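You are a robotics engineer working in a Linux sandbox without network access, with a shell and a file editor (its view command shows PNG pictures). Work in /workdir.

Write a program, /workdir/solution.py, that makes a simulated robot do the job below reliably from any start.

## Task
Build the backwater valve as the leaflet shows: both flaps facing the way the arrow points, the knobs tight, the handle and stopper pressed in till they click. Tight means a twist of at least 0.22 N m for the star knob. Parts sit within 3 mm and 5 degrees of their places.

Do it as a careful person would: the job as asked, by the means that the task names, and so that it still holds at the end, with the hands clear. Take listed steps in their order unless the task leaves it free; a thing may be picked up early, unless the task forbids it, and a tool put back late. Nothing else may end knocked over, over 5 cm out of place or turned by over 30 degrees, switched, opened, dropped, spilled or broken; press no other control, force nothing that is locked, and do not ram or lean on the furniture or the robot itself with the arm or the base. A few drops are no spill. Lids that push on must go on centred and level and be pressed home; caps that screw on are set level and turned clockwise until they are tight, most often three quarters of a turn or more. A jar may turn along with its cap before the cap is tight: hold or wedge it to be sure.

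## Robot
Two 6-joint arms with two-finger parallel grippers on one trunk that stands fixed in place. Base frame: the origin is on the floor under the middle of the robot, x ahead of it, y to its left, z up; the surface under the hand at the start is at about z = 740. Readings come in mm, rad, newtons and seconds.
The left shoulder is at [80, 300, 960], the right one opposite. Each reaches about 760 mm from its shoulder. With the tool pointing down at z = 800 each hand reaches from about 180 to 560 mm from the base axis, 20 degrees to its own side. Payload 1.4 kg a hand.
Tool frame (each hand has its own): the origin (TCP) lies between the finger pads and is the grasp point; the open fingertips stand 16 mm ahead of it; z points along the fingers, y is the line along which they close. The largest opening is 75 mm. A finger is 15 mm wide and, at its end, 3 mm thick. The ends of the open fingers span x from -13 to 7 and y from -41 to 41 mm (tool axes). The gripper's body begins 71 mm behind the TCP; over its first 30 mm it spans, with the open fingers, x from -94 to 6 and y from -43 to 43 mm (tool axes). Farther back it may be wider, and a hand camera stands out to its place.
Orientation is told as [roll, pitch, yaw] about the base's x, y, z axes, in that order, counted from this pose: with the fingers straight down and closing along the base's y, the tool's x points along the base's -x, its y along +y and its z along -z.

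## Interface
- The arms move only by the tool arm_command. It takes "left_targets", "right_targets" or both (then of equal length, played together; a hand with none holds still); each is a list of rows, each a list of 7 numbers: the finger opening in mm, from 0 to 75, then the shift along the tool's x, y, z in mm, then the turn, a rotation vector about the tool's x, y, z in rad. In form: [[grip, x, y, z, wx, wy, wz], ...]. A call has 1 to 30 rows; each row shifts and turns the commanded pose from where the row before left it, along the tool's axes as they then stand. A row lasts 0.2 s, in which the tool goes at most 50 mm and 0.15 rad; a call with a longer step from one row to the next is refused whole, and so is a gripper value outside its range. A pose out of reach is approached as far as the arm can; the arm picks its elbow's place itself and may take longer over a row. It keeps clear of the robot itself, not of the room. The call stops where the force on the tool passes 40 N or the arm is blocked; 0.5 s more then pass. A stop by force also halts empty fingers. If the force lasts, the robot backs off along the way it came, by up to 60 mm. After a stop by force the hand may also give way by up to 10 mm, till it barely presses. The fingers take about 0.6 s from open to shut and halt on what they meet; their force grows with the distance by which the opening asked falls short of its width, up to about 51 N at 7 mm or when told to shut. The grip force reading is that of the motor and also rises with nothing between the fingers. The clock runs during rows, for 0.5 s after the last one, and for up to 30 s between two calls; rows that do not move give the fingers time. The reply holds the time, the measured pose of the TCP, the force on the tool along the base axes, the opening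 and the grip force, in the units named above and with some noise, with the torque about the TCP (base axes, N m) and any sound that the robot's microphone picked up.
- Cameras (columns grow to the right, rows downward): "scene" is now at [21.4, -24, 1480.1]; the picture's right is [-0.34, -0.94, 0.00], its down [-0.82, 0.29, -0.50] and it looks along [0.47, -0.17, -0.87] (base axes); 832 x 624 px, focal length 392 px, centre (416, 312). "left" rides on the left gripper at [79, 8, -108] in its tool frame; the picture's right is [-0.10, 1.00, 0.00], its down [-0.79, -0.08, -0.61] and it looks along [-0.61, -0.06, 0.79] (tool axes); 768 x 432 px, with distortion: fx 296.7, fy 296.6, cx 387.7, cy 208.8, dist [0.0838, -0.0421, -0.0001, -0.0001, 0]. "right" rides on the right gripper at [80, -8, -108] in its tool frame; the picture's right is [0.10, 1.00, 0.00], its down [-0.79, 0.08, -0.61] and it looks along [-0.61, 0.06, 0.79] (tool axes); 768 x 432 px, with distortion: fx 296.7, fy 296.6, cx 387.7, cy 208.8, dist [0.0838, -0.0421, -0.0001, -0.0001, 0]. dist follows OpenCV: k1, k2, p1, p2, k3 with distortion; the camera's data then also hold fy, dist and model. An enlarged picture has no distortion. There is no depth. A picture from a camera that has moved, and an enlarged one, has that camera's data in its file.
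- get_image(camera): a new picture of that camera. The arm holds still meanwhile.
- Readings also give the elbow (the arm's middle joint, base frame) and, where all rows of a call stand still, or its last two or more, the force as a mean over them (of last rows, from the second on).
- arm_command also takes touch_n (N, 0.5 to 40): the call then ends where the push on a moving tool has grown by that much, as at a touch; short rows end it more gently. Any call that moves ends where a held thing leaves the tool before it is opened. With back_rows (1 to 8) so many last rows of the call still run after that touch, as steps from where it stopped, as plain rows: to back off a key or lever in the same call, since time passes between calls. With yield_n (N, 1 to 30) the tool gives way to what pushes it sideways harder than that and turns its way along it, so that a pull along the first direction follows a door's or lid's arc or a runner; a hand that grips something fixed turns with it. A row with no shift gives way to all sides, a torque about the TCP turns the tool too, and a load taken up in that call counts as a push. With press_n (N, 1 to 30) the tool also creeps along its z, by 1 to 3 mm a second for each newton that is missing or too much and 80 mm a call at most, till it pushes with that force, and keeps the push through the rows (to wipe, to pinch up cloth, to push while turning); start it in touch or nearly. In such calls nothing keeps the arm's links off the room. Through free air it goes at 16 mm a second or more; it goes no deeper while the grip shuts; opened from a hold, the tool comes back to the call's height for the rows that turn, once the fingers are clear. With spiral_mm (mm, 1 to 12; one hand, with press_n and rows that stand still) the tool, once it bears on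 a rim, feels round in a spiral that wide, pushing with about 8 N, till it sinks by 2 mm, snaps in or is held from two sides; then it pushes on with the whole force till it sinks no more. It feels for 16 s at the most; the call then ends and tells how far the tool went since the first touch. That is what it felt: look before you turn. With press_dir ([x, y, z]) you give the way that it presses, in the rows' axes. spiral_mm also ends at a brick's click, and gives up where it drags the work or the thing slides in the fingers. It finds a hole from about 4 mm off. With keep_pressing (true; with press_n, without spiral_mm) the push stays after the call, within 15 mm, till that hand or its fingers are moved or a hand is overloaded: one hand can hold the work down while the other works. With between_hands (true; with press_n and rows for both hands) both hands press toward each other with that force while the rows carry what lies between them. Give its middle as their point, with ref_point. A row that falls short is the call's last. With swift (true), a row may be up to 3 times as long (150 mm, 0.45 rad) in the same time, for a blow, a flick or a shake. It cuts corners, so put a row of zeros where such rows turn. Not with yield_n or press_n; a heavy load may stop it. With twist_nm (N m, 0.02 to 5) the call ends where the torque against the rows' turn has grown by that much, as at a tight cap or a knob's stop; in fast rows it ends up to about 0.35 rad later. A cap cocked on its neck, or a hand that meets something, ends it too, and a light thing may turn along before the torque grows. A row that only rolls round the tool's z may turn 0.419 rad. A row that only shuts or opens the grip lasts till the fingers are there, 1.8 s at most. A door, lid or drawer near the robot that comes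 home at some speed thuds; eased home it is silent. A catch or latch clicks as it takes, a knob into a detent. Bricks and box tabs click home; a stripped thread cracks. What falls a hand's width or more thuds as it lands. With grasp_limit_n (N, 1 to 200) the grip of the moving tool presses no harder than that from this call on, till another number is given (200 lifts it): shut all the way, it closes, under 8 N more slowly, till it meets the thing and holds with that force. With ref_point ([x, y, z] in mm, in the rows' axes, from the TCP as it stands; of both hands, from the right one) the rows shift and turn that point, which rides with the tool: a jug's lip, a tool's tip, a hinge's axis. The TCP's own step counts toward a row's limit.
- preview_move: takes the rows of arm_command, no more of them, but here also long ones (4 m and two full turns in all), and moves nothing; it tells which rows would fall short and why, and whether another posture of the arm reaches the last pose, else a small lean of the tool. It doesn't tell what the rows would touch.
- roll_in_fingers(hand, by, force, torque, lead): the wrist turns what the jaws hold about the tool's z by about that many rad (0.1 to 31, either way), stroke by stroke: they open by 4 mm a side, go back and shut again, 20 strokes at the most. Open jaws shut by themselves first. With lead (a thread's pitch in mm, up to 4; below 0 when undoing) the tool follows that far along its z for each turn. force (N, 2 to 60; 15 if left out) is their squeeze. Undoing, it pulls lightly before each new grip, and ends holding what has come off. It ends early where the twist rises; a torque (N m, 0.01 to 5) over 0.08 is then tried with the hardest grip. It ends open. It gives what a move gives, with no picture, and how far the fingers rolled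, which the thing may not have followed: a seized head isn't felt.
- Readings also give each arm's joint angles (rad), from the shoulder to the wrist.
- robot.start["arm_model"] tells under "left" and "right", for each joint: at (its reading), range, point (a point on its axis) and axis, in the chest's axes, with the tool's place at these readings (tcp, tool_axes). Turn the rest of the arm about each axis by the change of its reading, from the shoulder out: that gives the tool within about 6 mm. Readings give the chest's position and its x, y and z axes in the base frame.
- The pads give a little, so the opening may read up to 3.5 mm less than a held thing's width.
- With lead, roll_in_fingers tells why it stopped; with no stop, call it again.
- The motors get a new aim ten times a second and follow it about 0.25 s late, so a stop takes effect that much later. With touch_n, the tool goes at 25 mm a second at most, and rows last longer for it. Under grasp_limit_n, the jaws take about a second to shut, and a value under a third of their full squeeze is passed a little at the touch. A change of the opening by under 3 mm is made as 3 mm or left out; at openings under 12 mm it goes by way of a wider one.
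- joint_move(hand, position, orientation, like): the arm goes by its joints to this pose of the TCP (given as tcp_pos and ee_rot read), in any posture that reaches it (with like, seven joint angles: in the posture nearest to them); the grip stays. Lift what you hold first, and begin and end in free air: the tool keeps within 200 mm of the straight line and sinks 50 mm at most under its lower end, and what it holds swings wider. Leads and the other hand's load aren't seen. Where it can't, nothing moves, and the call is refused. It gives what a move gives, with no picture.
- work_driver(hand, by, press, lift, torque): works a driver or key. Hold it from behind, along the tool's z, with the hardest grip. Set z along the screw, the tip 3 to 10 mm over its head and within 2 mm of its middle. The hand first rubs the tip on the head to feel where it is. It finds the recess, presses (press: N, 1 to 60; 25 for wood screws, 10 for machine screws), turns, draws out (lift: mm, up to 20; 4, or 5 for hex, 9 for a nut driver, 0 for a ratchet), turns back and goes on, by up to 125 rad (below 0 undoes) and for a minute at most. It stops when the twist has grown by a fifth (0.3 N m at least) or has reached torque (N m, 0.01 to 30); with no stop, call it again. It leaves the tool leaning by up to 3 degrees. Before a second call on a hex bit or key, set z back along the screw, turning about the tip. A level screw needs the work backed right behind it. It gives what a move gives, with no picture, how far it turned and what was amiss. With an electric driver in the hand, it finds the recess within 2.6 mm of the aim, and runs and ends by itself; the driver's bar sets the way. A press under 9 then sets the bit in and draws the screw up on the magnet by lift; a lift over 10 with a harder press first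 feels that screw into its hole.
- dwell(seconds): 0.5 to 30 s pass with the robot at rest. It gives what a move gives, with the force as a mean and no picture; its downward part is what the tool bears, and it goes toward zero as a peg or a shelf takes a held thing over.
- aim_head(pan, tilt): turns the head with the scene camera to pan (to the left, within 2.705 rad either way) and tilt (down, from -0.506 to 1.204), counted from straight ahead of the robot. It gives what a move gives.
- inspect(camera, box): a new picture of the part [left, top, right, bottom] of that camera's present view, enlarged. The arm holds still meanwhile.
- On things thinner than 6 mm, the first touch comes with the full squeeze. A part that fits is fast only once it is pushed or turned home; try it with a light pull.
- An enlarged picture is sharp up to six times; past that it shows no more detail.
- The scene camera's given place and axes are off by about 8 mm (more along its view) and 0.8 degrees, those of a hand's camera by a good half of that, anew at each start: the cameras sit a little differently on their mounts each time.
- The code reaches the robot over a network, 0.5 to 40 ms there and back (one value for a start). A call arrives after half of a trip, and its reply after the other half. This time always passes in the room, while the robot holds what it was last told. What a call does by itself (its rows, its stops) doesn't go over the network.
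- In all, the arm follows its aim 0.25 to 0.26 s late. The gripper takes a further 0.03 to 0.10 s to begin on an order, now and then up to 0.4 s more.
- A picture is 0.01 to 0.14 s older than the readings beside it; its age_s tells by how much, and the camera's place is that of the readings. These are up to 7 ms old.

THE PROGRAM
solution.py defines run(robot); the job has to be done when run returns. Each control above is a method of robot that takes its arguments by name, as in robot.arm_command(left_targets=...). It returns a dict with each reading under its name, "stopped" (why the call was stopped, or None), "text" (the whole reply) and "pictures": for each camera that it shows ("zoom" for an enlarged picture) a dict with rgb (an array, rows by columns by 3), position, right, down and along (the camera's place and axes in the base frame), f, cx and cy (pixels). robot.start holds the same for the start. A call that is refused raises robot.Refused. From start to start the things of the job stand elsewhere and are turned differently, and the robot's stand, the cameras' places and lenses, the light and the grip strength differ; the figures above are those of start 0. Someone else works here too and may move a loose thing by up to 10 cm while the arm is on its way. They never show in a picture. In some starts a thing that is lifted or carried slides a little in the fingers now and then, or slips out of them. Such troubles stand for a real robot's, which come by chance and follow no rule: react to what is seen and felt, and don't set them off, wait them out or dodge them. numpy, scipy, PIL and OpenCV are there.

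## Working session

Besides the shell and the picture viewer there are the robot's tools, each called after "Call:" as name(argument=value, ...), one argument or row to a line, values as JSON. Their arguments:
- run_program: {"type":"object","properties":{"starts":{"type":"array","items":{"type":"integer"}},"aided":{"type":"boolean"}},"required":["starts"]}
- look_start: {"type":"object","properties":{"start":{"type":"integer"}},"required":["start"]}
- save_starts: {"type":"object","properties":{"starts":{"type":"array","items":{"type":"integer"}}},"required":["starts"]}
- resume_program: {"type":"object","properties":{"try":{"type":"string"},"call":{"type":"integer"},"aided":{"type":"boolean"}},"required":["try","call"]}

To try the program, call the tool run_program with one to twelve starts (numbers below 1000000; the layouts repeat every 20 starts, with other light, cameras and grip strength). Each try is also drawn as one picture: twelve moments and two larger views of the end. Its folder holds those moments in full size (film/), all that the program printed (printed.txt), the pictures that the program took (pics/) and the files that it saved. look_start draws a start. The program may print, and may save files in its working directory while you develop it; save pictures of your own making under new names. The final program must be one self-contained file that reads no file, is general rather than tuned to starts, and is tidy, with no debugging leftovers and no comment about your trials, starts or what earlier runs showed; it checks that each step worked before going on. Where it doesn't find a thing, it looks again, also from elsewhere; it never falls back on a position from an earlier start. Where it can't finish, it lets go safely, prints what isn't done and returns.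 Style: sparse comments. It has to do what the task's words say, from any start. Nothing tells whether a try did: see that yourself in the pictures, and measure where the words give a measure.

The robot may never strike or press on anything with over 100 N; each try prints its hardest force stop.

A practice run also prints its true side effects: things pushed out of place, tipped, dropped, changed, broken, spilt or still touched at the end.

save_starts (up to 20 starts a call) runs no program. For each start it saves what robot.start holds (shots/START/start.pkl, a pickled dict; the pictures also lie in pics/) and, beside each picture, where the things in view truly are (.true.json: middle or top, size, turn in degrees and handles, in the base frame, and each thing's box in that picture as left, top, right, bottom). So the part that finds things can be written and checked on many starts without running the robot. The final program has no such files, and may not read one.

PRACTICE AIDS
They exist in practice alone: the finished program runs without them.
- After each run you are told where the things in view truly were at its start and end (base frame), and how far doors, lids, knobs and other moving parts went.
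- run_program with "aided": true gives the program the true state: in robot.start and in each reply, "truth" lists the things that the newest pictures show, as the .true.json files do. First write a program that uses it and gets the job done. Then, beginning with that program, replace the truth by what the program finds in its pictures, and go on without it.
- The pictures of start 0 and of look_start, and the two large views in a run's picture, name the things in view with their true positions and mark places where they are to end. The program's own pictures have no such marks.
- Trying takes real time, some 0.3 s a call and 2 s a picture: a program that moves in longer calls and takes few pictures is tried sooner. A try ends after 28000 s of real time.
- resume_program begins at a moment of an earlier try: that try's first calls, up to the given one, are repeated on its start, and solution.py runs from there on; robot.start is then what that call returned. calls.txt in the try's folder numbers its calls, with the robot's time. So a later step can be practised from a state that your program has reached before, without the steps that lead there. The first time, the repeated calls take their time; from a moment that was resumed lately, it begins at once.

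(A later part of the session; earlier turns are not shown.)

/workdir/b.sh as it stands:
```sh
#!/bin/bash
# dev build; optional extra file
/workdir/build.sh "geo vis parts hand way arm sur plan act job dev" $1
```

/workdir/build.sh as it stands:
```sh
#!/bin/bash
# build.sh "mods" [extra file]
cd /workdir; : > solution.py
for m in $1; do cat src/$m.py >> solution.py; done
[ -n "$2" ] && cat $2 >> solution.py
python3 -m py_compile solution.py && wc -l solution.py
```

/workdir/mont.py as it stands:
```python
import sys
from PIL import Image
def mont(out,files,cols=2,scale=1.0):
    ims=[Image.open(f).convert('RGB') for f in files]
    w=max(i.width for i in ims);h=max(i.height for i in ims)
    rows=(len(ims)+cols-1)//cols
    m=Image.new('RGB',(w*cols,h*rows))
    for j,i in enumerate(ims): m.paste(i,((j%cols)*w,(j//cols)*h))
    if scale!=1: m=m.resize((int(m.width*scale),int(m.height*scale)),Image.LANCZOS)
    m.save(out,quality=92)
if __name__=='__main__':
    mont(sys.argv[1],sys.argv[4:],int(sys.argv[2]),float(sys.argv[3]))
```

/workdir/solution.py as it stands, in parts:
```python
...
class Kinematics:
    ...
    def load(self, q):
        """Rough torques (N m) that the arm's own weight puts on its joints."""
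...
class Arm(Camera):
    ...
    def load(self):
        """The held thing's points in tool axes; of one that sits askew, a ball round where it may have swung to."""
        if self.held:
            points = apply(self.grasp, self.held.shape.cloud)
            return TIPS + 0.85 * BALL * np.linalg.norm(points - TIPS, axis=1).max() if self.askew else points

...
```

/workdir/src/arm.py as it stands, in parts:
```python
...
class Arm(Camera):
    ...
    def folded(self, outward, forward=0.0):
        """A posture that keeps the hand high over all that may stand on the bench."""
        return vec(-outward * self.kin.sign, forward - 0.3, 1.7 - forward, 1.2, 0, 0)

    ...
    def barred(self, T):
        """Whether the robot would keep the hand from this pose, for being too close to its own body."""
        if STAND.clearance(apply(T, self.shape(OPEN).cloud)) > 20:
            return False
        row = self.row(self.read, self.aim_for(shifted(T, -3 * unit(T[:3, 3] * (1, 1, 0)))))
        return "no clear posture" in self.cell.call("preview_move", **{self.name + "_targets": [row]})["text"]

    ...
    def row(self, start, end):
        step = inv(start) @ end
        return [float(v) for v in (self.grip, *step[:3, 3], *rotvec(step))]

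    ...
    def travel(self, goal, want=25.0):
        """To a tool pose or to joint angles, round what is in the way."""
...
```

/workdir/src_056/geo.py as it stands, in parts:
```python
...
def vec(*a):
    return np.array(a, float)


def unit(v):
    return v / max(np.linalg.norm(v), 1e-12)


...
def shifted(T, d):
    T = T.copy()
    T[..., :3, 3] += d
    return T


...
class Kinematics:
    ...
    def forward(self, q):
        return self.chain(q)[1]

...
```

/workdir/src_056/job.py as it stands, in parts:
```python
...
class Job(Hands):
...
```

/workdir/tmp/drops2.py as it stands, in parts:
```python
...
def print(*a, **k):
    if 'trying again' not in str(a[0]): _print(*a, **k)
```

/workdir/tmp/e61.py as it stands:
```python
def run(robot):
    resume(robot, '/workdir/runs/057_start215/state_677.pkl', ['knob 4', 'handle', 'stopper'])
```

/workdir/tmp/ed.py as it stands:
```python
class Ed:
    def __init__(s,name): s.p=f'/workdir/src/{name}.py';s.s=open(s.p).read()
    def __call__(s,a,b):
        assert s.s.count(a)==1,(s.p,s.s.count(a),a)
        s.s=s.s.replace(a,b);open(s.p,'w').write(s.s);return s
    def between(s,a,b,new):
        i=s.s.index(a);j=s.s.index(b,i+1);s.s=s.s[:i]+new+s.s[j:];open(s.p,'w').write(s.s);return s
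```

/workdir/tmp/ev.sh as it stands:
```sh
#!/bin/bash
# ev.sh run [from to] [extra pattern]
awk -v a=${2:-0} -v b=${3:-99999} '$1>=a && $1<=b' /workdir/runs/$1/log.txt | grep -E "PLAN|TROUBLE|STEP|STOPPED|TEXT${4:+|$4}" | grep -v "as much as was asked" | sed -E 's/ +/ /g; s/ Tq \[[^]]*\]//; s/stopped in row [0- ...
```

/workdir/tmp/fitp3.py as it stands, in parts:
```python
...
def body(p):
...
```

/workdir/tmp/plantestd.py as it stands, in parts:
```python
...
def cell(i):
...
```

```bash
cd /workdir; cp final_056.py solution.py; W=330 tmp/ev.sh 059_start215 0 9999 "BARRED|allowed" | grep -v "torque grew" | head -50
```

```text
 678 0s === STEP knob 3
 681 0s BARRED right [ 213. -339. 763.] [ 0.02 -0.26 -0.97] room 1 right hand would fall short: row 1 (row 1: the arm would meet the robot's body; short by 141.0 mm and 0.157 rad; no clear posture reaches the last pose from here; it does with the tool turned by [-0.035, 0.244, -0.07] rad about the base axes)
 682 0s BARRED right [ 210. -347. 763.] [-0.07 -0.11 -0.99] room 6 right hand would fall short: row 1 (row 1: the arm would meet the robot's body; short by 95.0 mm and 0.576 rad; no clear posture reaches the last pose from here; it does with the tool turned by [-0.227, 0.122, 0.017] rad about the base axes)
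 683 0s BARRED right [ 213. -338. 763.] [ 0.03 -0.38 -0.92] room 0 right hand would fall short: row 1 (row 1: the arm would meet the robot's body; short by 141.0 mm and 0.122 rad; no clear posture reaches the last pose from here; it does with the tool turned by [-0.07, 0.489, -0.192] rad about the base axes)
 684 0s BARRED right [ 213. -337. 763.] [ 0.04 -0.5 -0.87] room -1 right hand would fall short: row 1 (row 1: the arm would meet the robot's body; short by 139.0 mm and 0.105 rad; no clear posture reaches the last pose from here; it does with the tool turned by [-0.07, 0.454, -0.262] rad about the base axes)
 685 0s BARRED right [ 210. -348. 762.] [-0. 0. -1.] room 0 right hand would fall short: row 1 (row 1: the arm would meet the robot's body; short by 110.0 mm and 0.681 rad; no clear posture reaches the last pose from here; it does with the tool turned by [-0.087, 0.244, 0.0] rad about the base axes)
 686 0s BARRED right [ 210. -349. 762.] [-0. 0. -1.] room 0 right hand would fall short: row 1 (row 1: the arm would meet the robot's body; short by 117.0 mm and 0.75 rad; no clear posture reaches the last pose from here; it does with the tool turned by [-0.122, 0.227, 0.0] rad about the base axes)
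 687 0s BARRED right [ 211. -349. 762.] [-0. 0. -1.] room 0 right hand would fall short: row 1 (row 1: the arm would meet the robot's body; short by 122.0 mm and 0.82 rad; no clear posture reaches the last pose from here; it does with the tool turned by [-0.14, 0.227, 0.0] rad about the base axes)
 688 0s BARRED right [ 212. -349. 762.] [-0. 0. -1.] room 1 right hand would fall short: row 1 (row 1: the arm would meet the robot's body; short by 125.0 mm and 0.873 rad; no clear posture reaches the last pose from here; it does with the tool turned by [-0.157, 0.209, 0.0] rad about the base axes)
 689 0s BARRED right [ 213. -350. 763.] [ 0. 0.13 -0.99] room 2 right hand would fall short: row 1 (row 1: the arm would meet the robot's body; short by 126.0 mm and 0.925 rad; no clear posture reaches the last pose from here; it does with the tool turned by [0.0, 0.262, 0.035] rad about the base axes)
 690 0s BARRED right [ 213. -349. 762.] [-0. 0. -1.] room 3 right hand would fall short: row 1 (row 1: the arm would meet the robot's body; short by 129.0 mm and 0.942 rad; no clear posture reaches the last pose from here; it does with the tool turned by [0.0, 0.262, 0.0] rad about the base axes)
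 691 0s BARRED right [ 213. -339. 763.] [-0.01 -0.26 -0.97] room 1 right hand would fall short: row 1 (row 1: the arm would meet the robot's body; short by 141.0 mm and 0.175 rad; no clear posture reaches the last pose from here; it does with the tool turned by [0.0, 0.262, -0.07] rad about the base axes)
 692 0s BARRED right [ 213. -337. 763.] [-0.02 -0.5 -0.87] room 2 right hand would fall short: row 1 (row 1: the arm would meet the robot's body; short by 139.0 mm and 0.122 rad; no clear posture reaches the last pose from here; it does with the tool turned by [-0.017, 0.227, -0.14] rad about the base axes)
 693 0s BARRED right [ 213. -338. 763.] [-0.01 -0.38 -0.92] room 2 right hand would fall short: row 1 (row 1: the arm would meet the robot's body; short by 139.0 mm and 0.14 rad; no clear posture reaches the last pose from here; it does with the tool turned by [0.0, 0.244, -0.105] rad about the base axes)
 694 0s BARRED right [ 211. -348. 763.] [-0.05 -0.12 -0.99] room 3 right hand would fall short: row 1 (row 1: the arm would meet the robot's body; short by 113.0 mm and 0.733 rad; no clear posture reaches the last pose from here; it does with the tool turned by [-0.122, 0.227, -0.017] rad about the base axes)
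 695 0s BARRED right [ 213. -352. 763.] [ 0.01 0.26 -0.97] room 2 right hand would fall short: row 1 (row 1: the arm would meet the robot's body; short by 123.0 mm and 0.89 rad; no clear posture reaches the last pose from here; it does with the tool turned by [0.0, 0.244, 0.07] rad about the base axes)
 696 0s BARRED right [ 212. -348. 763.] [-0.02 -0.13 -0.99] room 3 right hand would fall short: row 1 (row 1: the arm would meet the robot's body; short by 124.0 mm and 0.873 rad; no clear posture reaches the last pose from here; it does with the tool turned by [-0.175, 0.209, -0.017] rad about the base axes)
 697 0s BARRED right [ 210. -347. 763.] [-0.06 -0.12 -0.99] room 4 right hand would fall short: row 1 (row 1: the arm would meet the robot's body; short by 103.0 mm and 0.663 rad; no clear posture reaches the last pose from here; it does with the tool turned by [-0.105, 0.244, -0.017] rad about the base axes)
 698 0s BARRED right [ 212. -348. 763.] [-0.03 -0.12 -0.99] room 3 right hand would fall short: row 1 (row 1: the arm would meet the robot's body; short by 119.0 mm and 0.82 rad; no clear posture reaches the last pose from here; it does with the tool turned by [-0.14, 0.209, -0.017] rad about the base axes)
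 699 0s BARRED right [ 213. -348. 763.] [-0. -0.13 -0.99] room 3 right hand would fall short: row 1 (row 1: the arm would meet the robot's body; short by 129.0 mm and 0.942 rad; no clear posture reaches the last pose from here; it does with the tool turned by [0.0, 0.262, -0.035] rad about the base axes)
 700 0s BARRED right [ 210. -346. 763.] [-0.14 -0.22 -0.97] room 11 right hand would fall short: row 1 (row 1: the arm would meet the robot's body; short by 77.0 mm and 0.471 rad; no clear posture reaches the last pose from here; it does with the tool turned by [-0.227, 0.122, 0.017] rad about the base axes)
 701 0s BARRED right [ 213. -336. 763.] [-0.02 -0.61 -0.79] room 2 right hand would fall short: row 1 (row 1: the arm would meet the robot's body; short by 137.0 mm and 0.14 rad; no clear posture reaches the last pose from here; it does with the tool turned by [-0.017, 0.209, -0.157] rad about the base axes)
 702 0s allowed right [ 211. -346. 763.] [-0.16 -0.2 -0.97] room 15 every row is in reach
 703 0s BARRED right [ 211. -346. 763.] [-0.11 -0.23 -0.97] room 9 right hand would fall short: row 1 (row 1: the arm would meet the robot's body; short by 93.0 mm and 0.593 rad; no clear posture reaches the last pose from here; it does with the tool turned by [-0.244, 0.105, 0.017] rad about the base axes)
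 704 0s BARRED right [ 212. -346. 763.] [-0.06 -0.25 -0.97] room 5 right hand would fall short: row 1 (row 1: the arm would meet the robot's body; short by 115.0 mm and 0.785 rad; no clear posture reaches the last pose from here; it does with the tool turned by [-0.14, 0.209, -0.035] rad about the base axes)
 705 0s BARRED right [ 213. -346. 763.] [-0.01 -0.26 -0.97] room 3 right hand would fall short: row 1 (row 1: the arm would meet the robot's body; short by 127.0 mm and 0.925 rad; no clear posture reaches the last pose from here; it does with the tool turned by [0.0, 0.244, -0.07] rad about the base axes)
 706 0s allowed right [ 211. -346. 763.] [-0.18 -0.19 -0.97] room 19 every row is in reach
 707 0s BARRED right [ 211. -346. 763.] [-0.09 -0.24 -0.97] room 6 right hand would fall short: row 1 (row 1: the arm would meet the robot's body; short by 104.0 mm and 0.681 rad; no clear posture reaches the last pose from here; it does with the tool turned by [-0.122, 0.227, -0.035] rad about the base axes)
 708 0s BARRED right [ 212. -346. 763.] [-0.04 -0.25 -0.97] room 4 right hand would fall short: row 1 (row 1: the arm would meet the robot's body; short by 122.0 mm and 0.873 rad; no clear posture reaches the last pose from here; it does with the tool turned by [-0.175, 0.192, -0.035] rad about the base axes)
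 708 0s PLAN knob 3 1.1: (take right w37([5,0,10] 15)) put <-97.0,-77.0,18.0 y48 t0>
 720 1290s BARRED left [ 325. -199. 762.] [ 0.64 -0.31 -0.71] room 40 left hand would fall short: row 1 (row 1: the arm would meet the robot's body; short by 196.0 mm and 0.401 rad; no clear posture reaches the last pose from here; it does with the tool turned by [-0.157, 0.087, -0.192] rad about the base axes)
 721 1290s BARRED left [ 326. -200. 763.] [ 0.57 -0.2 -0.79] room 57 left hand would fall short: row 1 (row 1: the arm would meet the robot's body; short by 158.0 mm and 0.297 rad; no clear posture reaches the last pose from here; it does with the tool turned by [-0.192, 0.07, -0.157] rad about the base axes)
 722 1290s BARRED left [ 326. -200. 763.] [ 0.59 -0.14 -0.79] room 55 left hand would fall short: row 1 (row 1: the arm would meet the robot's body; short by 158.0 mm and 0.279 rad; no clear posture reaches the last pose from here; it does with the tool turned by [-0.192, -0.14, -0.105] rad about the base axes)
 723 1290s BARRED left [ 326. -201. 763.] [ 0.6 -0.08 -0.79] room 53 left hand would fall short: row 1 (row 1: the arm would meet the robot's body; short by 156.0 mm and 0.262 rad; no clear posture reaches the last pose from here; it does with the tool turned by [-0.401, 0.07, -0.314] rad about the base axes)
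 724 1290s BARRED left [ 325. -199. 762.] [ 0.67 -0.24 -0.71] room 36 left hand would fall short: row 1 (row 1: the arm would meet the robot's body; short by 196.0 mm and 0.367 rad; no clear posture reaches the last pose from here; it does with the tool turned by [-0.175, 0.07, -0.192] rad about the base axes)
 725 1290s BARRED left [ 325. -200. 762.] [ 0.69 -0.17 -0.71] room 34 left hand would fall short: row 1 (row 1: the arm would meet the robot's body; short by 196.0 mm and 0.349 rad; no clear posture reaches the last pose from here; it does with the tool turned by [-0.175, 0.052, -0.192] rad about the base axes)
 726 1290s BARRED left [ 325. -200. 762.] [ 0.7 -0.09 -0.71] room 32 left hand would fall short: row 1 (row 1: the arm would meet the robot's body; short by 192.0 mm and 0.332 rad; no clear posture reaches the last pose from here; it does with the tool turned by [-0.175, 0.035, -0.192] rad about the base axes)
 727 1290s BARRED left [ 325. -201. 762.] [ 0.71 -0.02 -0.71] room 30 left hand would fall short: row 1 (row 1: the arm would meet the robot's body; short by 193.0 mm and 0.297 rad; no clear posture reaches the last pose from here; it does with the tool turned by [-0.14, -0.175, -0.122] rad about the base axes)
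 728 1290s BARRED left [ 323. -240. 762.] [ 0.65 -0.27 -0.71] room 36 left hand would fall short: row 1 (row 1: the arm would meet the robot's body; short by 200.0 mm and 0.384 rad; no clear posture reaches the last pose from here; it does with the tool turned by [-0.332, 0.157, -0.367] rad about the base axes)
 729 1290s BARRED left [ 323. -241. 762.] [ 0.68 -0.21 -0.71] room 32 left hand would fall short: row 1 (row 1: the arm would meet the robot's body; short by 200.0 mm and 0.367 rad; no clear posture reaches the last pose from here; it does with the tool turned by [-0.349, 0.122, -0.367] rad about the base axes)
 730 1290s BARRED left [ 303. -276. 762.] [ 0.53 -0.47 -0.71] room 33 left hand would fall short: row 1 (row 1: the arm would meet the robot's body; short by 208.0 mm and 0.471 rad; no clear posture reaches the last pose from here; it does with the tool turned by [-0.436, -0.087, -0.262] rad about the base axes)
 731 1290s BARRED left [ 341. -192. 761.] [ 0.79 0.06 -0.61] room 28 left hand would fall short: row 1 (row 1: the arm would meet the robot's body; short by 227.0 mm and 0.332 rad; no clear posture reaches the last pose from here; it does with the tool turned by [-0.105, -0.192, -0.14] rad about the base axes)
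 732 1290s allowed right [ 279. -238. 762.] [ 0. 0. -1.] room 60 every row is in reach
 732 1290s PLAN knob 3 9.2: (pass <-312.7,-141.7,-4.7 y-74 t78> left w18([0,0,3] 135)) (pass <-363.5,-149.9,31.5 y-60 t74> right w37([4,0,9] 8)) put <-97.0,-77.0,18.0 y0 t0>
 749 1364s PLAN knob 3 5.1: (pass <-363.5,-149.9,31.5 y-60 t74> right w37([4,0,9] 8)) put <-97.0,-77.0,18.0 y0 t0>
 764 1405s PLAN knob 3 0.0: put <-97.0,-77.0,18.0 y0 t0>
```

```bash
cd /workdir; cat runs/056_start219/printed.txt; ls runs/056_start219/pics | grep png | tail -150 | tr '\n' ' '; tail -5 runs/056_start219/calls.txt
```

```text
the black gate slipped out of the fingers; trying again
The knob 1 holds 0.40 N m.
The knob 2 holds 0.39 N m.
The knob 3 holds 0.44 N m.
The knob 4 holds 0.37 N m.
the handle slipped out of the fingers; trying again
the stopper slipped out of the fingers; trying again
the stopper was not found; trying again
the stopper was not found; trying again
the stopper was not found; trying again
the stopper was not found; trying again
the stopper was not found; trying again
the stopper was not found; trying again
the stopper was not found; trying again
the stopper was not found; trying again
the stopper was not found; trying again
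the stopper was not found; trying again
Stopped: the stopper was not found. Not done: stopper.
1342_right.png 1344_left.png 1347_zoom.png 1349_zoom.png 134_zoom.png 1352_zoom.png 1354_scene.png 1357_right.png 1359_left.png 1361_left.png 1363_left.png 1365_left.png 1367_left.png 1372_zoom.png 1374_zoom.png 1377_zoom.png 1379_scene.png 1381_left.png 1383_right.png 1385_left.png 1387_left.png 1390_left.png 1392_left.png 1395_zoom.png 1397_zoom.png 1400_zoom.png 1402_scene.png 1404_right.png 1406_left.png 1408_left.png 1411_right.png 1413_left.png 1415_left.png 1417_left.png 141_zoom.png 142_scene.png 143_scene.png 146_zoom.png 150_zoom.png 155_zoom.png 159_zoom.png 164_zoom.png 166_zoom.png 179_zoom.png 180_zoom.png 185_zoom.png 186_zoom.png 188_zoom.png 189_zoom.png 191_zoom.png 192_zoom.png 203_zoom.png 204_scene.png 205_zoom.png 206_scene.png 207_scene.png 210_zoom.png 214_zoom.png 218_zoom.png 224_left.png 225_zoom.png 228_left.png 229_zoom.png 231_left.png 232_zoom.png 237_left.png 238_zoom.png 245_zoom.png 246_scene.png 247_scene.png 250_right.png 252_right.png 257_right.png 263_right.png 264_zoom.png 265_zoom.png 270_right.png 271_zoom.png 272_zoom.png 274_right.png 275_zoom.png 276_zoom.png 293_right.png 294_zoom.png 295_zoom.png 299_right.png 300_zoom.png 301_zoom.png 303_right.png 304_zoom.png 305_zoom.png 311_right.png 312_zoom.png 313_zoom.png 319_zoom.png 320_scene.png 321_scene.png 325_zoom.png 327_zoom.png 331_zoom.png 338_zoom.png 339_zoom.png 344_zoom.png 345_zoom.png 347_zoom.png 348_zoom.png 352_zoom.png 353_zoom.png 361_zoom.png 362_zoom.png 506_zoom.png 507_scene.png 508_scene.png 511_zoom.png 514_zoom.png 518_zoom.png 522_zoom.png 523_zoom.png 528_zoom.png 529_zoom.png 531_zoom.png 532_zoom.png 535_zoom.png 536_zoom.png 538_zoom.png 539_zoom.png 683_zoom.png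 684_scene.png 685_scene.png 688_zoom.png 691_zoom.png 695_zoom.png 699_zoom.png 700_zoom.png 703_zoom.png 704_zoom.png 706_zoom.png 707_zoom.png 848_zoom.png 849_scene.png 850_scene.png 853_zoom.png 855_zoom.png 859_zoom.png 863_zoom.png 864_zoom.png 866_zoom.png 867_zoom.png 871_zoom.png 872_zoom.png 1356 2914.8 s get_image
1357 2918.9 s arm_command
1358 2918.9 s get_image
1359 2925.1 s arm_command
1360 2929.4 s arm_command
```

```bash
cd /workdir; cat > tmp/e62.py <<'EOF'
def run(robot):
    job = Job(robot)
    OK = dict(left=[[-0.04,0.18,2.85,0.06,-0.82,-1.55], [-1.21,1.41,0.54,0.5,0.7,0.71], [-0.18,0.3,2.8,0.17,-0.96,-1.78], [-0.18,0.28,2.81,0.15,-0.95,-1.74], [-0.22,0.25,2.72,0.16,-0.82,-1.61]],
              right=[[0.15,0.19,2.68,0.06,0.45,0.96], [0.01,0.17,2.68,0.32,0.02,1.15], [0.18,0.61,2.29,0.77,0.24,-0.49], [0.05,0.2,2.62,0.15,0.32,0.9], [0.15,0.18,2.68,0.08,0.45,0.98], [0,0.19,2.67,0.32,0.01,1.16]])
    for outward in (1.2, 0):
        for arm in job.arms: arm.travel(arm.folded(outward))
        for arm in job.arms:
            print(outward, arm.name, [int(arm.barred(arm.kin.forward(vec(*q)))) for q in OK[arm.name]])
EOF
./b.sh tmp/e62.py; ls runs/056_start219/pics | grep png | sort -n | awk -F_ '$1>1000 && $1<1200' | tr '\n' ' '; awk '$1>1075 && $1<1150' runs/056_start219/calls.txt | awk '{printf "%s:%s:%s ", $1, $2, substr($4,1,3)}'
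```

```text
3160 solution.py
1011_zoom.png 1012_scene.png 1013_scene.png 1016_zoom.png 1019_zoom.png 1025_zoom.png 1028_zoom.png 1032_zoom.png 1034_scene.png 1035_zoom.png 1038_zoom.png 1042_zoom.png 1047_zoom.png 1049_zoom.png 1054_zoom.png 1060_zoom.png 1062_zoom.png 1067_zoom.png 1072_zoom.png 1073_zoom.png 1077_zoom.png 1078_zoom.png 1082_zoom.png 1083_zoom.png 1091_zoom.png 1092_zoom.png 1098_zoom.png 1111_zoom.png 1112_scene.png 1113_scene.png 1117_zoom.png 1120_zoom.png 1124_zoom.png 1130_zoom.png 1132_zoom.png 1135_zoom.png 1137_scene.png 1140_left.png 1142_right.png 1144_left.png 1146_right.png 1149_left.png 1151_left.png 1154_zoom.png 1156_zoom.png 1160_zoom.png 1163_scene.png 1165_right.png 1168_left.png 1171_left.png 1173_right.png 1175_left.png 1177_left.png 1179_left.png 1182_zoom.png 1184_zoom.png 1187_zoom.png 1189_scene.png 1191_left.png 1194_right.png 1196_left.png 1198_left.png 1076:2066.9:ins 1077:2072.8:arm 1078:2072.9:get 1079:2081.5:arm 1080:2082.2:arm 1081:2082.2:get 1082:2090.0:arm 1083:2090.0:get 1084:2093.9:arm 1085:2093.9:get 1086:2098.7:arm 1087:2098.7:get 1088:2106.2:arm 1089:2107.3:arm 1090:2107.3:get 1091:2113.6:arm 1092:2113.6:get 1093:2118.8:arm 1094:2125.3:arm 1095:2125.4:ins 1096:2131.1:arm 1097:2131.1:ins 1098:2136.7:arm 1099:2143.5:arm 1100:2144.6:arm 1101:2144.6:ins 1102:2151.3:arm 1103:2152.4:arm 1104:2152.6:get 1105:2161.2:arm 1106:2161.2:get 1107:2169.2:arm 1108:2170.3:arm 1109:2170.3:get 1110:2178.1:arm 1111:2180.8:arm 1112:2180.8:get 1113:2185.2:arm 1114:2185.2:get 1115:2189.6:arm 1116:2189.6:get 1117:2196.8:arm 1118:2196.8:get 1119:2203.6:arm 1120:2203.6:get 1121:2209.7:arm 1122:2216.0:arm 1123:2216.1:ins 1124:2221.4:arm 1125:2221.4:ins 1126:2226.5:arm 1127:2232.7:arm 1128:2232.7:ins 1129:2238.9:arm 1130:2238.9:get 1131:2246.7:arm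 1132:2246.7:get 1133:2254.5:arm 1134:2255.2:arm 1135:2255.2:get 1136:2259.2:arm 1137:2259.2:get 1138:2264.3:arm 1139:2264.3:get 1140:2268.3:arm 1141:2268.3:get 1142:2271.7:arm 1143:2271.7:get 1144:2275.8:arm 1145:2275.8:get 1146:2281.5:arm 1147:2288.1:arm 1148:2289.2:arm 1149:2289.2:ins 
```

Call:
run_program(
  starts=[215],
)

```text
start 215: the program ran to its end; ended at 16 s after 22 calls; force stops 0; side effects: none; picture: runs/060_start215/film.png
truly, at the start (base frame, mm): steel flap gate middle [653.0, -296.0, 815.0], turned 144.0 degrees; black flap gate middle [709.0, -337.0, 815.0], turned 144.0 degrees; lid gasket middle [506.0, -167.0, 757.0], turned -166.0 degrees; backwater valve lid middle [133.0, -705.0, 758.0], turned -140.0 degrees; star knob middle [522.0, -492.0, 753.0], turned -118.0 degrees; star knob middle [291.0, -312.0, 753.0], turned 1.0 degrees; star knob middle [233.0, -264.0, 753.0], turned 58.0 degrees; star knob middle [203.0, -335.0, 753.0], turned 76.0 degrees; locking handle middle [352.0, -625.0, 752.0], turned 61.0 degrees; test stopper middle [-28.0, -609.0, 756.0], turned -125.0 degrees; lever block middle [88.0, -499.0, 757.0], turned -135.0 degrees; backwater valve leaflet middle [381.0, -843.0, 873.0], turned -143.0 degrees
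truly, at the end (base frame, mm): steel flap gate middle [653.0, -296.0, 815.0], turned 144.0 degrees; black flap gate middle [709.0, -337.0, 815.0], turned 144.0 degrees; lid gasket middle [506.0, -167.0, 757.0], turned -166.0 degrees; backwater valve lid middle [133.0, -705.0, 758.0], turned -140.0 degrees; star knob middle [291.0, -312.0, 753.0], turned 1.0 degrees; star knob middle [233.0, -264.0, 753.0], turned 58.0 degrees; star knob middle [203.0, -335.0, 753.0], turned 76.0 degrees; locking handle middle [352.0, -625.0, 752.0], turned 61.0 degrees; gasket rest middle [506.0, -167.0, 748.0], turned -166.0 degrees
1.2 left [1, 1, 1, 1, 0]
1.2 right [0, 0, 0, 0, 0, 0]
0 left [1, 1, 1, 1, 0]
0 right [0, 0, 0, 0, 0, 0]
```

View /workdir/runs/056_start219/film.png

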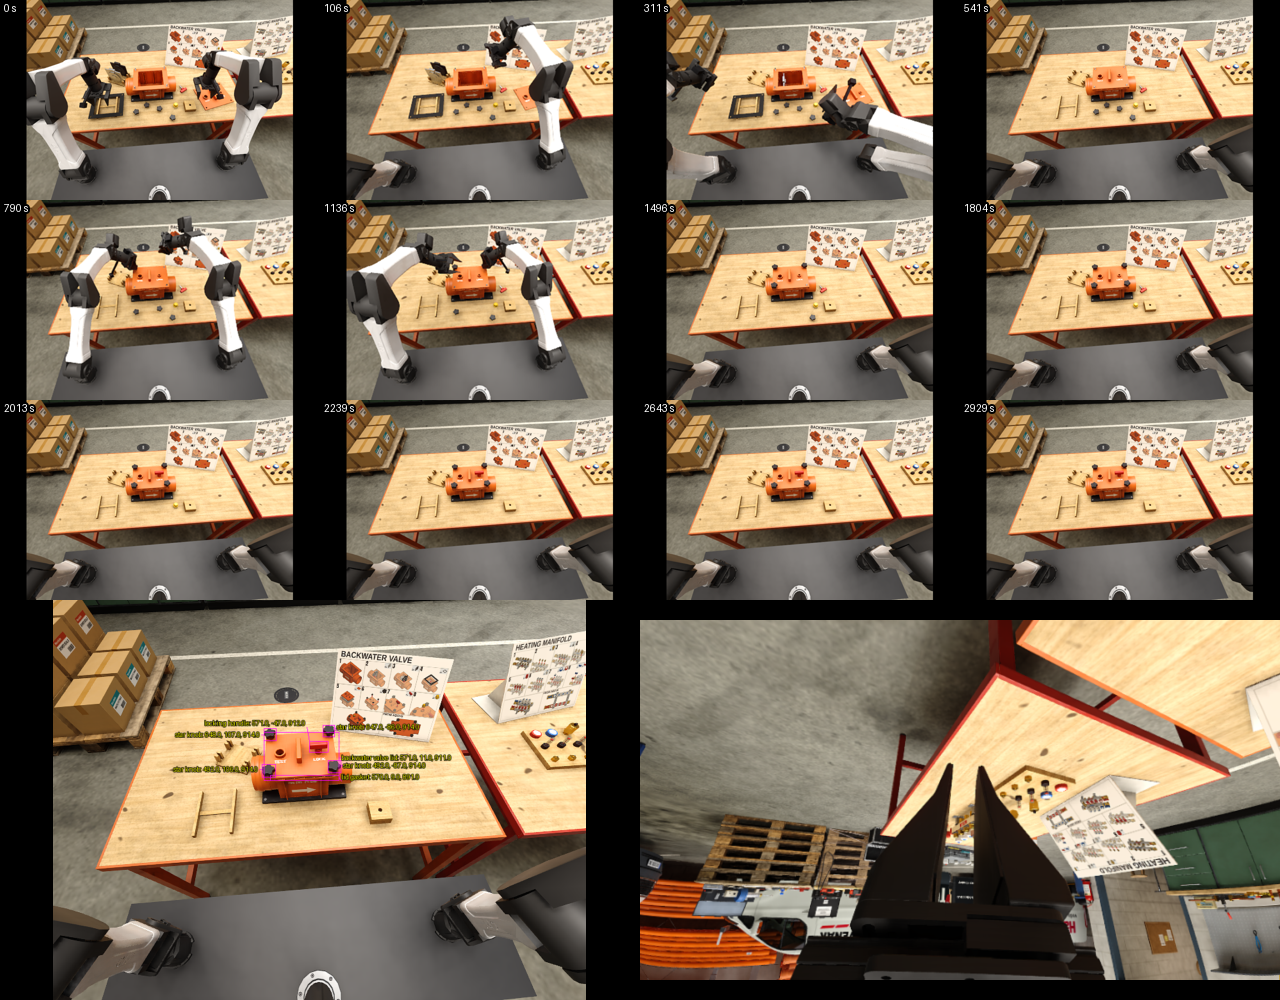

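```bash
cd /workdir; cat > tmp/e62.py <<'EOF'
def run(robot):
    job = Job(robot)
    OK = dict(left=[[-0.04,0.18,2.85,0.06,-0.82,-1.55], [-1.21,1.41,0.54,0.5,0.7,0.71], [-0.18,0.3,2.8,0.17,-0.96,-1.78], [-0.18,0.28,2.81,0.15,-0.95,-1.74]])
    for arm in job.arms: arm.travel(arm.folded(1.2))
    arm = job.arms[0]
    for q in OK['left']:
        T = arm.kin.forward(vec(*q))
        for by in (-3, 0, 3, 6, 12, 25):
            text = robot.preview_move(left_targets=[arm.row(arm.read, shifted(T, by * unit(T[:3, 3] * (1, 1, 0))))])['text']
            print(T[:3, 3].round(0), by, text[36:].replace("the arm would meet the robot's body", 'BODY').replace('reaches the last pose', '')[:150])
EOF
./b.sh tmp/e62.py; W=200 tmp/ev.sh 055_start113 425 470 "R glide|L glide|settle|travel" | head -30; ls runs/055_start113/state*
```

```text
3162 solution.py
 427 811s STOPPED the torque grew by the amount asked
 435 823s L glide <-109.3,70.5,84.3 y-156 t165> | at [-109.6 71.1 83.3] lag [ 0.2 0.6 -1. ] open 53.4 F [-1. 0. -0.] 
 437 832s R travel [-1.2 -0.3 1.7 1.2 0. 0. ] | at [ 548.8 -843.3 194.4] lag [ 0.7 -0.3 0. ] open 25.4 F [-0. -1. 0.] 
 438 836s L travel [ 1.2 -0.3 1.7 1.2 0. 0. ] | at [-209.1 -79.6 189.9] lag [-1. -1. -0.1] open 53.4 F [0. 0. 0.] 
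 440 836s === STEP knob 2
 441 836s PLAN knob 2 1.0: (take left w38([-1,0,12] 52)) put <97.0,77.0,18.0 y-12 t0>
 444 853s L travel <-33.9,-159.6,-75.2 y-50 t128> | at [ -32.5 -156.7 -74.5] lag [3.1 1.1 0.8] open 53.4 F [-0. -0. 0.] 
 446 856s L glide <-43.7,-149.5,-104.8 y-50 t127> 60 touch_n=14 | at [ -42.8 -147.6 -104.5] lag [1.9 0.9 0.3] open 53.4 F [0. 1. 1.] 
 447 857s L settle <-43.7,-149.5,-104.8 y-50 t127> 1.20 -> 1.13 | at [ -44.6 -150.1 -105. ] lag [-0.5 0.1 -0.1] open 53.4 F [-0. 0. 0.] 
 449 859s L glide <-48.5,-142.1,-127.0 y-49 t127> 25 touch_n=14 | at [ -48.9 -142.3 -126.4] lag [-0.3 0. 0.6] open 53.4 F [0. 1. 0.] 
 449 859s L settle <-48.5,-142.1,-127.0 y-49 t127> 1.20 -> 0.45 | at [ -48.9 -142.3 -126.4] lag [-0.1 0. 0.3] open 53.4 F [0. 1. 0.] 
 451 861s L glide <-49.1,-141.6,-96.3 y-49 t126> 50 | at [ -49. -142.8 -96.5] lag [-0.8 -1. -0.2] open 36.6 F [ 0. 0. -0.] 
 451 861s L settle <-49.1,-141.6,-96.3 y-49 t126> 4 tries=2 -> 1.33 | at [ -49. -142.8 -96.5] lag [-0.4 -0.5 -0.1] open 36.6 F [ 0. 0. -0.] 
 452 861s PLAN knob 2 0.5: put <97.0,77.0,18.0 y-12 t0>
 454 872s L travel <103.5,70.4,62.2 y-47 t128> | at [104.5 70.1 62.9] lag [ 0.5 -0.9 0.7] open 36.6 F [-1. 0. 0.]
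 456 883s R travel [ 0.83 0.8 0.92 0.7 -0.4 1.57] 40 | at [ 188.8 -147.5 115.6] lag [ 3.8 -2.1 0.6] open 25.4 F [-1. -1. -1.] 
 459 885s L glide <106.8,66.8,46.6 y-47 t126> 40 | at [106.8 67. 47.6] lag [0.2 0.1 1. ] open 36.6 F [-1. 1. 1.] 
 459 885s L settle <106.8,66.8,46.6 y-47 t126> 1.00 [[ 9.89 0.38 24.69]
 462 886s L glide <106.8,66.3,46.6 y-48 t126> 40 | at [106.3 66.9 46.3] lag [ 0.2 0.8 -0.3] open 36.6 F [ 1. -0. 0.] 
 462 886s L settle <106.8,66.3,46.6 y-48 t126> 1.00 [[ 9.71 0.26 25.08]
 467 890s L settle <106.7,66.2,46.6 y-49 t126> 0.60 [[ 9.81 0.31 24.98]
 468 891s L glide <106.7,66.2,41.0 y-49 t126> 20 touch_n=14 | at [106.6 66.2 42.9] lag [-0. -0. 2.] open 36.6 F [-0. 0. 0.] 
 469 892s L glide <106.7,66.2,40.6 y-49 t126> 20 touch_n=14 | at [106.6 66.2 42.9] lag [-0. -0. 2.4] open 36.6 F [-0. 0. 0.] 
runs/055_start113/state_1032.pkl
runs/055_start113/state_1076.pkl
runs/055_start113/state_117.pkl
runs/055_start113/state_198.pkl
runs/055_start113/state_236.pkl
runs/055_start113/state_275.pkl
runs/055_start113/state_439.pkl
runs/055_start113/state_610.pkl
runs/055_start113/state_71.pkl
runs/055_start113/state_775.pkl
runs/055_start113/state_935.pkl
```

Call:
run_program(
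  starts=[113],
)

```text
start 113: the program ran to its end; ended at 9 s after 26 calls; force stops 0; side effects: none; picture: runs/061_start113/film.png
truly, at the start (base frame, mm): steel flap gate middle [223.0, 718.0, 815.0], turned -123.0 degrees; black flap gate middle [261.0, 777.0, 815.0], turned -123.0 degrees; lid gasket middle [61.0, 534.0, 757.0], turned -39.0 degrees; backwater valve lid middle [593.0, 235.0, 758.0], turned -46.0 degrees; star knob middle [319.0, 292.0, 753.0], turned 9.0 degrees; star knob middle [351.0, 638.0, 753.0], turned -161.0 degrees; star knob middle [334.0, 152.0, 753.0], turned -44.0 degrees; locking handle middle [675.0, 64.0, 752.0], turned 42.0 degrees; test stopper middle [474.0, 64.0, 756.0], turned -63.0 degrees; lever block middle [428.0, 159.0, 757.0], turned -45.0 degrees; backwater valve leaflet middle [760.0, 456.0, 873.0], turned -62.0 degrees
truly, at the end (base frame, mm): black flap gate middle [261.0, 777.0, 815.0], turned -123.0 degrees; lid gasket middle [61.0, 534.0, 757.0], turned -39.0 degrees; backwater valve lid middle [593.0, 235.0, 758.0], turned -46.0 degrees; star knob middle [228.0, 392.0, 753.0], turned -59.0 degrees; star knob middle [319.0, 292.0, 753.0], turned 9.0 degrees; star knob middle [351.0, 638.0, 753.0], turned -161.0 degrees; star knob middle [334.0, 152.0, 753.0], turned -44.0 degrees; locking handle middle [675.0, 64.0, 752.0], turned 42.0 degrees; test stopper middle [474.0, 64.0, 756.0], turned -63.0 degrees; gate rack middle [245.0, 751.0, 762.0], turned 57.0 degrees
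turned by [-0.436
[ 208. -333.  777.] 0 ow 1: joint 4 at its end (1 is at the shoulder); short by 786.0 mm and 2.478 rad; no clear posture  from here; it does with the tool turned by [-0.436
[ 208. -333.  777.] 3 ow 1: joint 4 at its end (1 is at the shoulder); short by 788.0 mm and 2.478 rad; no clear posture  from here; it does with the tool turned by [-0.436
[ 208. -333.  777.] 6 ow 1: joint 4 at its end (1 is at the shoulder); short by 790.0 mm and 2.478 rad; no clear posture  from here; it does with the tool turned by [-0.436
[ 208. -333.  777.] 12 ow 1: joint 4 at its end (1 is at the shoulder); short by 796.0 mm and 2.478 rad; no clear posture  from here; it does with the tool turned by [-0.436
[ 208. -333.  777.] 25 ow 1: joint 4 at its end (1 is at the shoulder); short by 806.0 mm and 2.478 rad; no clear posture  from here)
[229. 383. 766.] -3 ow 1: BODY; short by 112.0 mm and 0.175 rad; no clear posture  from here; it does with the tool turned by [-0.192, 0.122, 0.14] rad about the base axe
[229. 383. 766.] 0 ow 1: BODY; short by 109.0 mm and 0.175 rad; no clear posture  from here; it does with the tool turned by [-0.192, 0.122, 0.14] rad about the base axe
[229. 383. 766.] 3 ow 1: BODY; short by 106.0 mm and 0.157 rad; no clear posture  from here; it does with the tool turned by [-0.192, 0.122, 0.14] rad about the base axe
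[229. 383. 766.] 6 ow 1: BODY; short by 103.0 mm and 0.157 rad; no clear posture  from here; it does with the tool turned by [-0.192, 0.122, 0.14] rad about the base axe
[229. 383. 766.] 12 ow 1: BODY; short by 97.0 mm and 0.157 rad; another posture of the arm )
[229. 383. 766.] 25 ow 1: BODY; short by 88.0 mm and 0.14 rad; another posture of the arm )
[230. 381. 766.] -3 ow 1: BODY; short by 111.0 mm and 0.157 rad; no clear posture  from here; it does with the tool turned by [-0.175, 0.122, 0.14] rad about the base axe
[230. 381. 766.] 0 ow 1: BODY; short by 107.0 mm and 0.14 rad; no clear posture  from here; it does with the tool turned by [-0.175, 0.122, 0.14] rad about the base axes
[230. 381. 766.] 3 ow 1: BODY; short by 102.0 mm and 0.14 rad; no clear posture  from here; it does with the tool turned by [-0.175, 0.122, 0.14] rad about the base axes
[230. 381. 766.] 6 ow 1: BODY; short by 100.0 mm and 0.14 rad; another posture of the arm )
[230. 381. 766.] 12 ow 1: BODY; short by 95.0 mm and 0.122 rad; another posture of the arm )
[230. 381. 766.] 25 ow 1: BODY; short by 86.0 mm and 0.122 rad; another posture of the arm )
```

```bash
cd /workdir; cp final_056.py solution.py; python3 - <<'EOF'
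exec(open('/workdir/tmp/ed.py').read())
e=Ed('plan')
e('''        return least if room > least and arm.barred(T) else room
''','''        return 1.0 if room > 1 and self.cell.missed and arm.barred(T) else room
''')
e=Ed('arm')
e('"""Whether the robot would keep the hand from this pose, for being too close to its own body."""','"""Whether the robot may keep the hand from this pose, as too close to its own body; errs on the safe side."""')
EOF
awk '$1>=708 && $1<=720' runs/059_start215/log.txt | grep -v BARRED | sed -E 's/ +/ /g' | cut -c1-190 | head -30; ls runs/056_start219/pics | grep png | sort -n | awk -F_ '$1>1105 && $1<1140' | tr '\n' ' '; python3 mont.py tmp/m1.png 3 0.55 runs/056_start219/pics/{1113_scene,1117_zoom,1120_zoom,1124_zoom,1130_zoom,1132_zoom,1135_zoom,1137_scene,1140_left}.png; for n in 1117 1120 1124 1130 1132 1135; do python3 -c "
import json,glob;d=json.load(open(glob.glob('runs/056_start219/pics/${n}_*.json')[0]));print($n,{k:d[k] for k in d if k in('position','along','time_s')})"; done; awk '$1>=1052 && $1<=1076' runs/056_start219/calls.txt | awk '{printf "%s:%s:%s ", $1, $2, substr($4,1,3)}'
```

```text
 708 0s PLAN knob 3 1.1 cpu 8.1: (take right w37([5,0,10] 15)) put <-97.0,-77.0,18.0 y48 t0>
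 708 0s take knob 3 right w37([5,0,10] 15)
 708 0s grab knob 3 right w37([5,0,10] 15)
 709 1273s R fingers 51.33 -> None | at [246.4 -78. 198.8] lag [-1.7 0. 0.4] open 50.4 F [ 0. -1. 0.] 
 711 1282s R travel <47.7,-190.3,-67.4 y7 t165> -> None | at [ 45.5 -191.9 -65.5] lag [0.5 2.7 1.9] open 50.4 F [-0. 0. 0.] 
 712 1282s ~ spot KNOB sup 0.70 n 135 moved [-0.6 3.1 -3.8 0. 0.4 0.3]
 712 1282s spot right knob 3 (8 8 2.50 0.01 0.01 0.10) -> <52.3,-191.4,-153.8 y-5 t1> 
 713 1284s R glide <50.4,-192.3,-108.3 y7 t165> 60 touch_n=14 -> None | at [ 49.9 -193.2 -105.9] lag [-0.3 1. 2.4] open 50.4 F [ 0. 1. -0.] 
 714 1285s R settle <50.4,-192.3,-108.3 y7 t165> 1.20 -> 0.98 | at [ 49.9 -193.1 -108.8] lag [-0.1 0.4 -0.2] open 50.4 F [-0. 0. 0.] 
 715 1285s ~ spot KNOB sup 0.65 n 142 moved [ 1.2 1.2 -1.5 0.6 0.1 0.1]
 715 1285s spot right knob 3 (8 8 2.50 0.01 0.01 0.10) -> <50.5,-191.5,-155.3 y-5 t1> 
 716 1287s STOPPED stopped in row 7 (right hand): the force on the tool changed by as much as was asked; the commanded pose now lies on the row's line, as far along as the tool got
 716 1287s R glide <51.9,-191.8,-134.7 y7 t165> 25 touch_n=14 -> stopped in row 7 (right hand): the force on the tool changed by as much as was asked; the | at [ 50.8 -191.7 -132.7] lag [ 0.
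 717 1288s R fingers 0 -> None | at [ 50.7 -191.8 -132.7] lag [ 0.8 0.7 -0.1] open 36.7 F [-0. -1. -0.] 
 717 1288s clasp right knob 3 w37([5,0,10] 15) -> None | at [ 50.7 -191.8 -132.7] lag [ 0.8 0.7 -0.1] open 36.7 F [-0. -1. -0.] 
 717 1288s `grab -> True cpu 1.7
 718 1290s R glide <50.7,-191.8,-102.7 y7 t165> 50 -> None | at [ 49.3 -190.9 -104.3] lag [ 1.6 0.3 -1.5] open 36.7 F [ 0. -0. -0.] 
 718 1290s R settle <50.7,-191.8,-102.7 y7 t165> 4 tries=2 -> 1.92 | at [ 49.3 -190.9 -104.3] lag [ 0.8 0.2 -0.8] open 36.7 F [ 0. -0. -0.] 
 719 1290s ~ regard KNOB sup 0.82 n 130 moved [-1.5 -2.7 6.4 0.7 -0.3 -0.9]
 719 1290s ~ regard KNOB sup 0.84 n 129 moved [-1.5 -2.8 6.7 0.5 -0.3 -1. ]
1111_zoom.png 1112_scene.png 1113_scene.png 1117_zoom.png 1120_zoom.png 1124_zoom.png 1130_zoom.png 1132_zoom.png 1135_zoom.png 1137_scene.png 1117 {'position': [363.8, -14.1, 869.9], 'along': [0.3808, -0.9084, -0.1726]}
1120 {'position': [366.9, -26.0, 834.1], 'along': [0.3849, -0.908, -0.1657]}
1124 {'position': [368.5, -34.2, 845.9], 'along': [0.3755, -0.9133, -0.1575]}
1130 {'position': [28.5, -6.4, 1483.4], 'along': [0.5322, -0.0455, -0.8454]}
1132 {'position': [384.8, 189.6, 1124.3], 'along': [0.8389, -0.0216, -0.5439]}
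1135 {'position': [340.4, 24.9, 1113.9], 'along': [0.8289, -0.1895, -0.5262]}
1052:2012.9:ins 1053:2013.1:get 1054:2013.2:get 1055:2014.7:arm 1056:2022.4:arm 1057:2027.1:arm 1058:2027.1:ins 1059:2029.4:arm 1060:2030.3:arm 1061:2030.3:ins 1062:2032.2:arm 1063:2033.5:arm 1064:2035.0:arm 1065:2035.1:ins 1066:2040.3:arm 1067:2041.4:arm 1068:2048.2:arm 1069:2049.7:arm 1070:2050.8:arm 1071:2050.8:ins 1072:2055.9:arm 1073:2055.9:ins 1074:2060.9:arm 1075:2066.8:arm 1076:2066.9:ins 
```

View /workdir/tmp/m1.png

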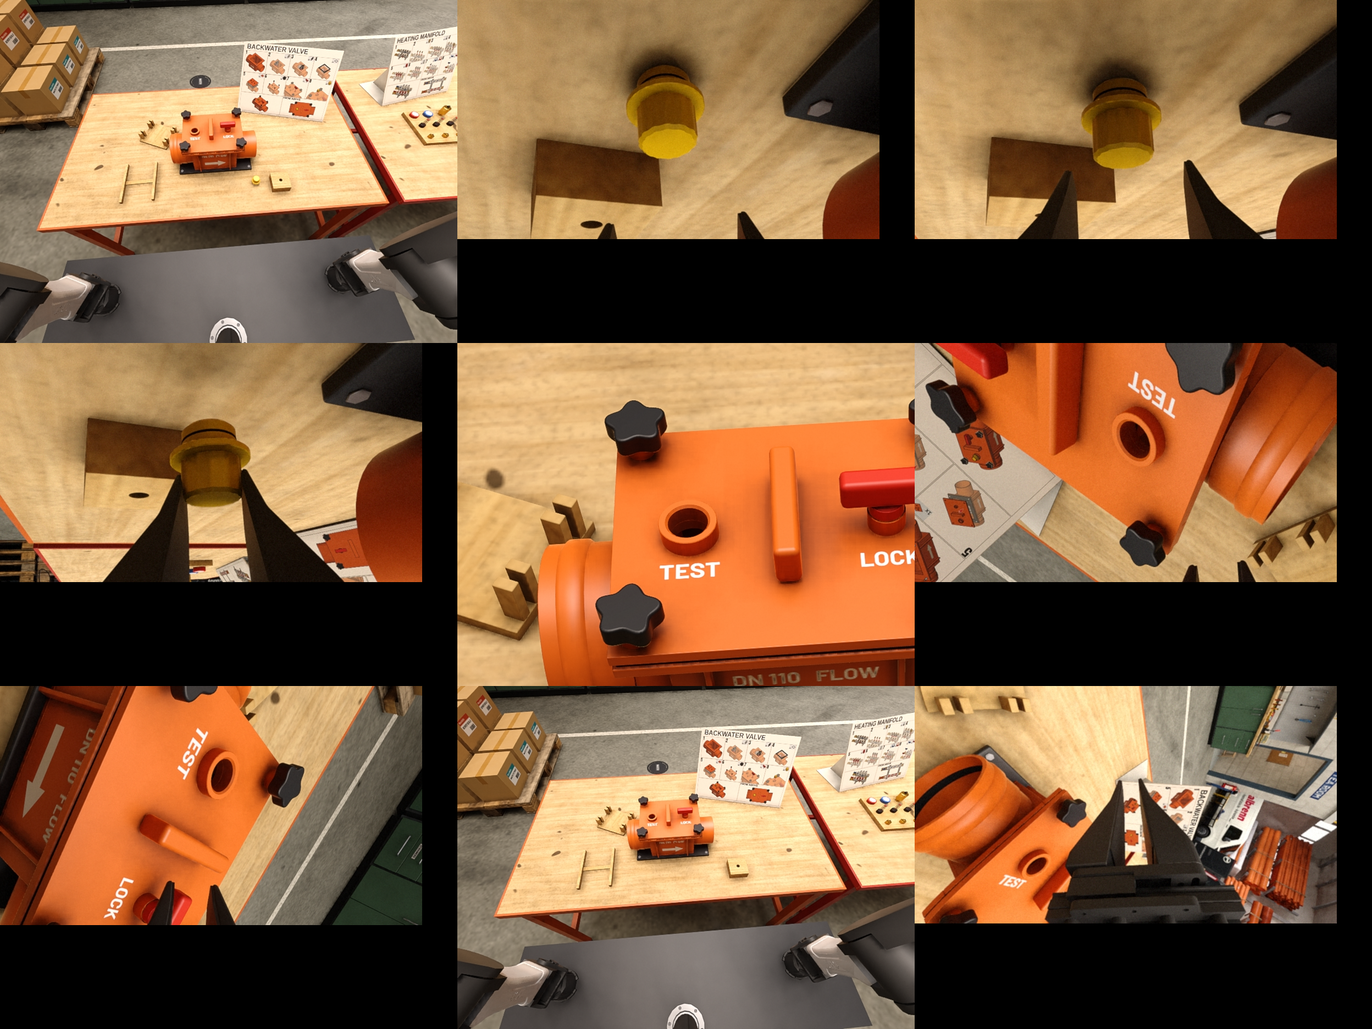

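```bash
cd /workdir; ./b.sh tmp/e61.py
```

```text
3154 solution.py
```

Call:
resume_program(
  try="057_start215",
  call=677,
)

```text
start 215: the program ran to its end; ended at 1753 s after 267 calls; force stops 0; side effects: none; picture: runs/062_start215/film.png
truly, at the start (base frame, mm): steel flap gate middle [653.0, -296.0, 815.0], turned 144.0 degrees; black flap gate middle [709.0, -337.0, 815.0], turned 144.0 degrees; lid gasket middle [506.0, -167.0, 757.0], turned -166.0 degrees; backwater valve lid middle [133.0, -705.0, 758.0], turned -140.0 degrees; star knob middle [522.0, -492.0, 753.0], turned -118.0 degrees; star knob middle [291.0, -312.0, 753.0], turned 1.0 degrees; star knob middle [233.0, -264.0, 753.0], turned 58.0 degrees; star knob middle [203.0, -335.0, 753.0], turned 76.0 degrees; locking handle middle [352.0, -625.0, 752.0], turned 61.0 degrees; test stopper middle [-28.0, -609.0, 756.0], turned -125.0 degrees; lever block middle [88.0, -499.0, 757.0], turned -135.0 degrees; backwater valve leaflet middle [381.0, -843.0, 873.0], turned -143.0 degrees
truly, at the end (base frame, mm): lid gasket middle [374.0, -432.0, 891.0], turned -135.0 degrees; backwater valve lid middle [374.0, -431.0, 911.0], turned -135.0 degrees; star knob middle [497.0, -418.0, 914.0], turned -136.0 degrees; star knob middle [362.0, -553.0, 914.0], turned 38.0 degrees; star knob middle [234.0, -264.0, 753.0], turned 59.0 degrees; star knob middle [388.0, -307.0, 914.0], turned 144.0 degrees; locking handle middle [352.0, -625.0, 752.0], turned 61.0 degrees
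the right hand met something; trying again
the left hand met something; trying again
The knob 3 holds 0.45 N m.
built
```

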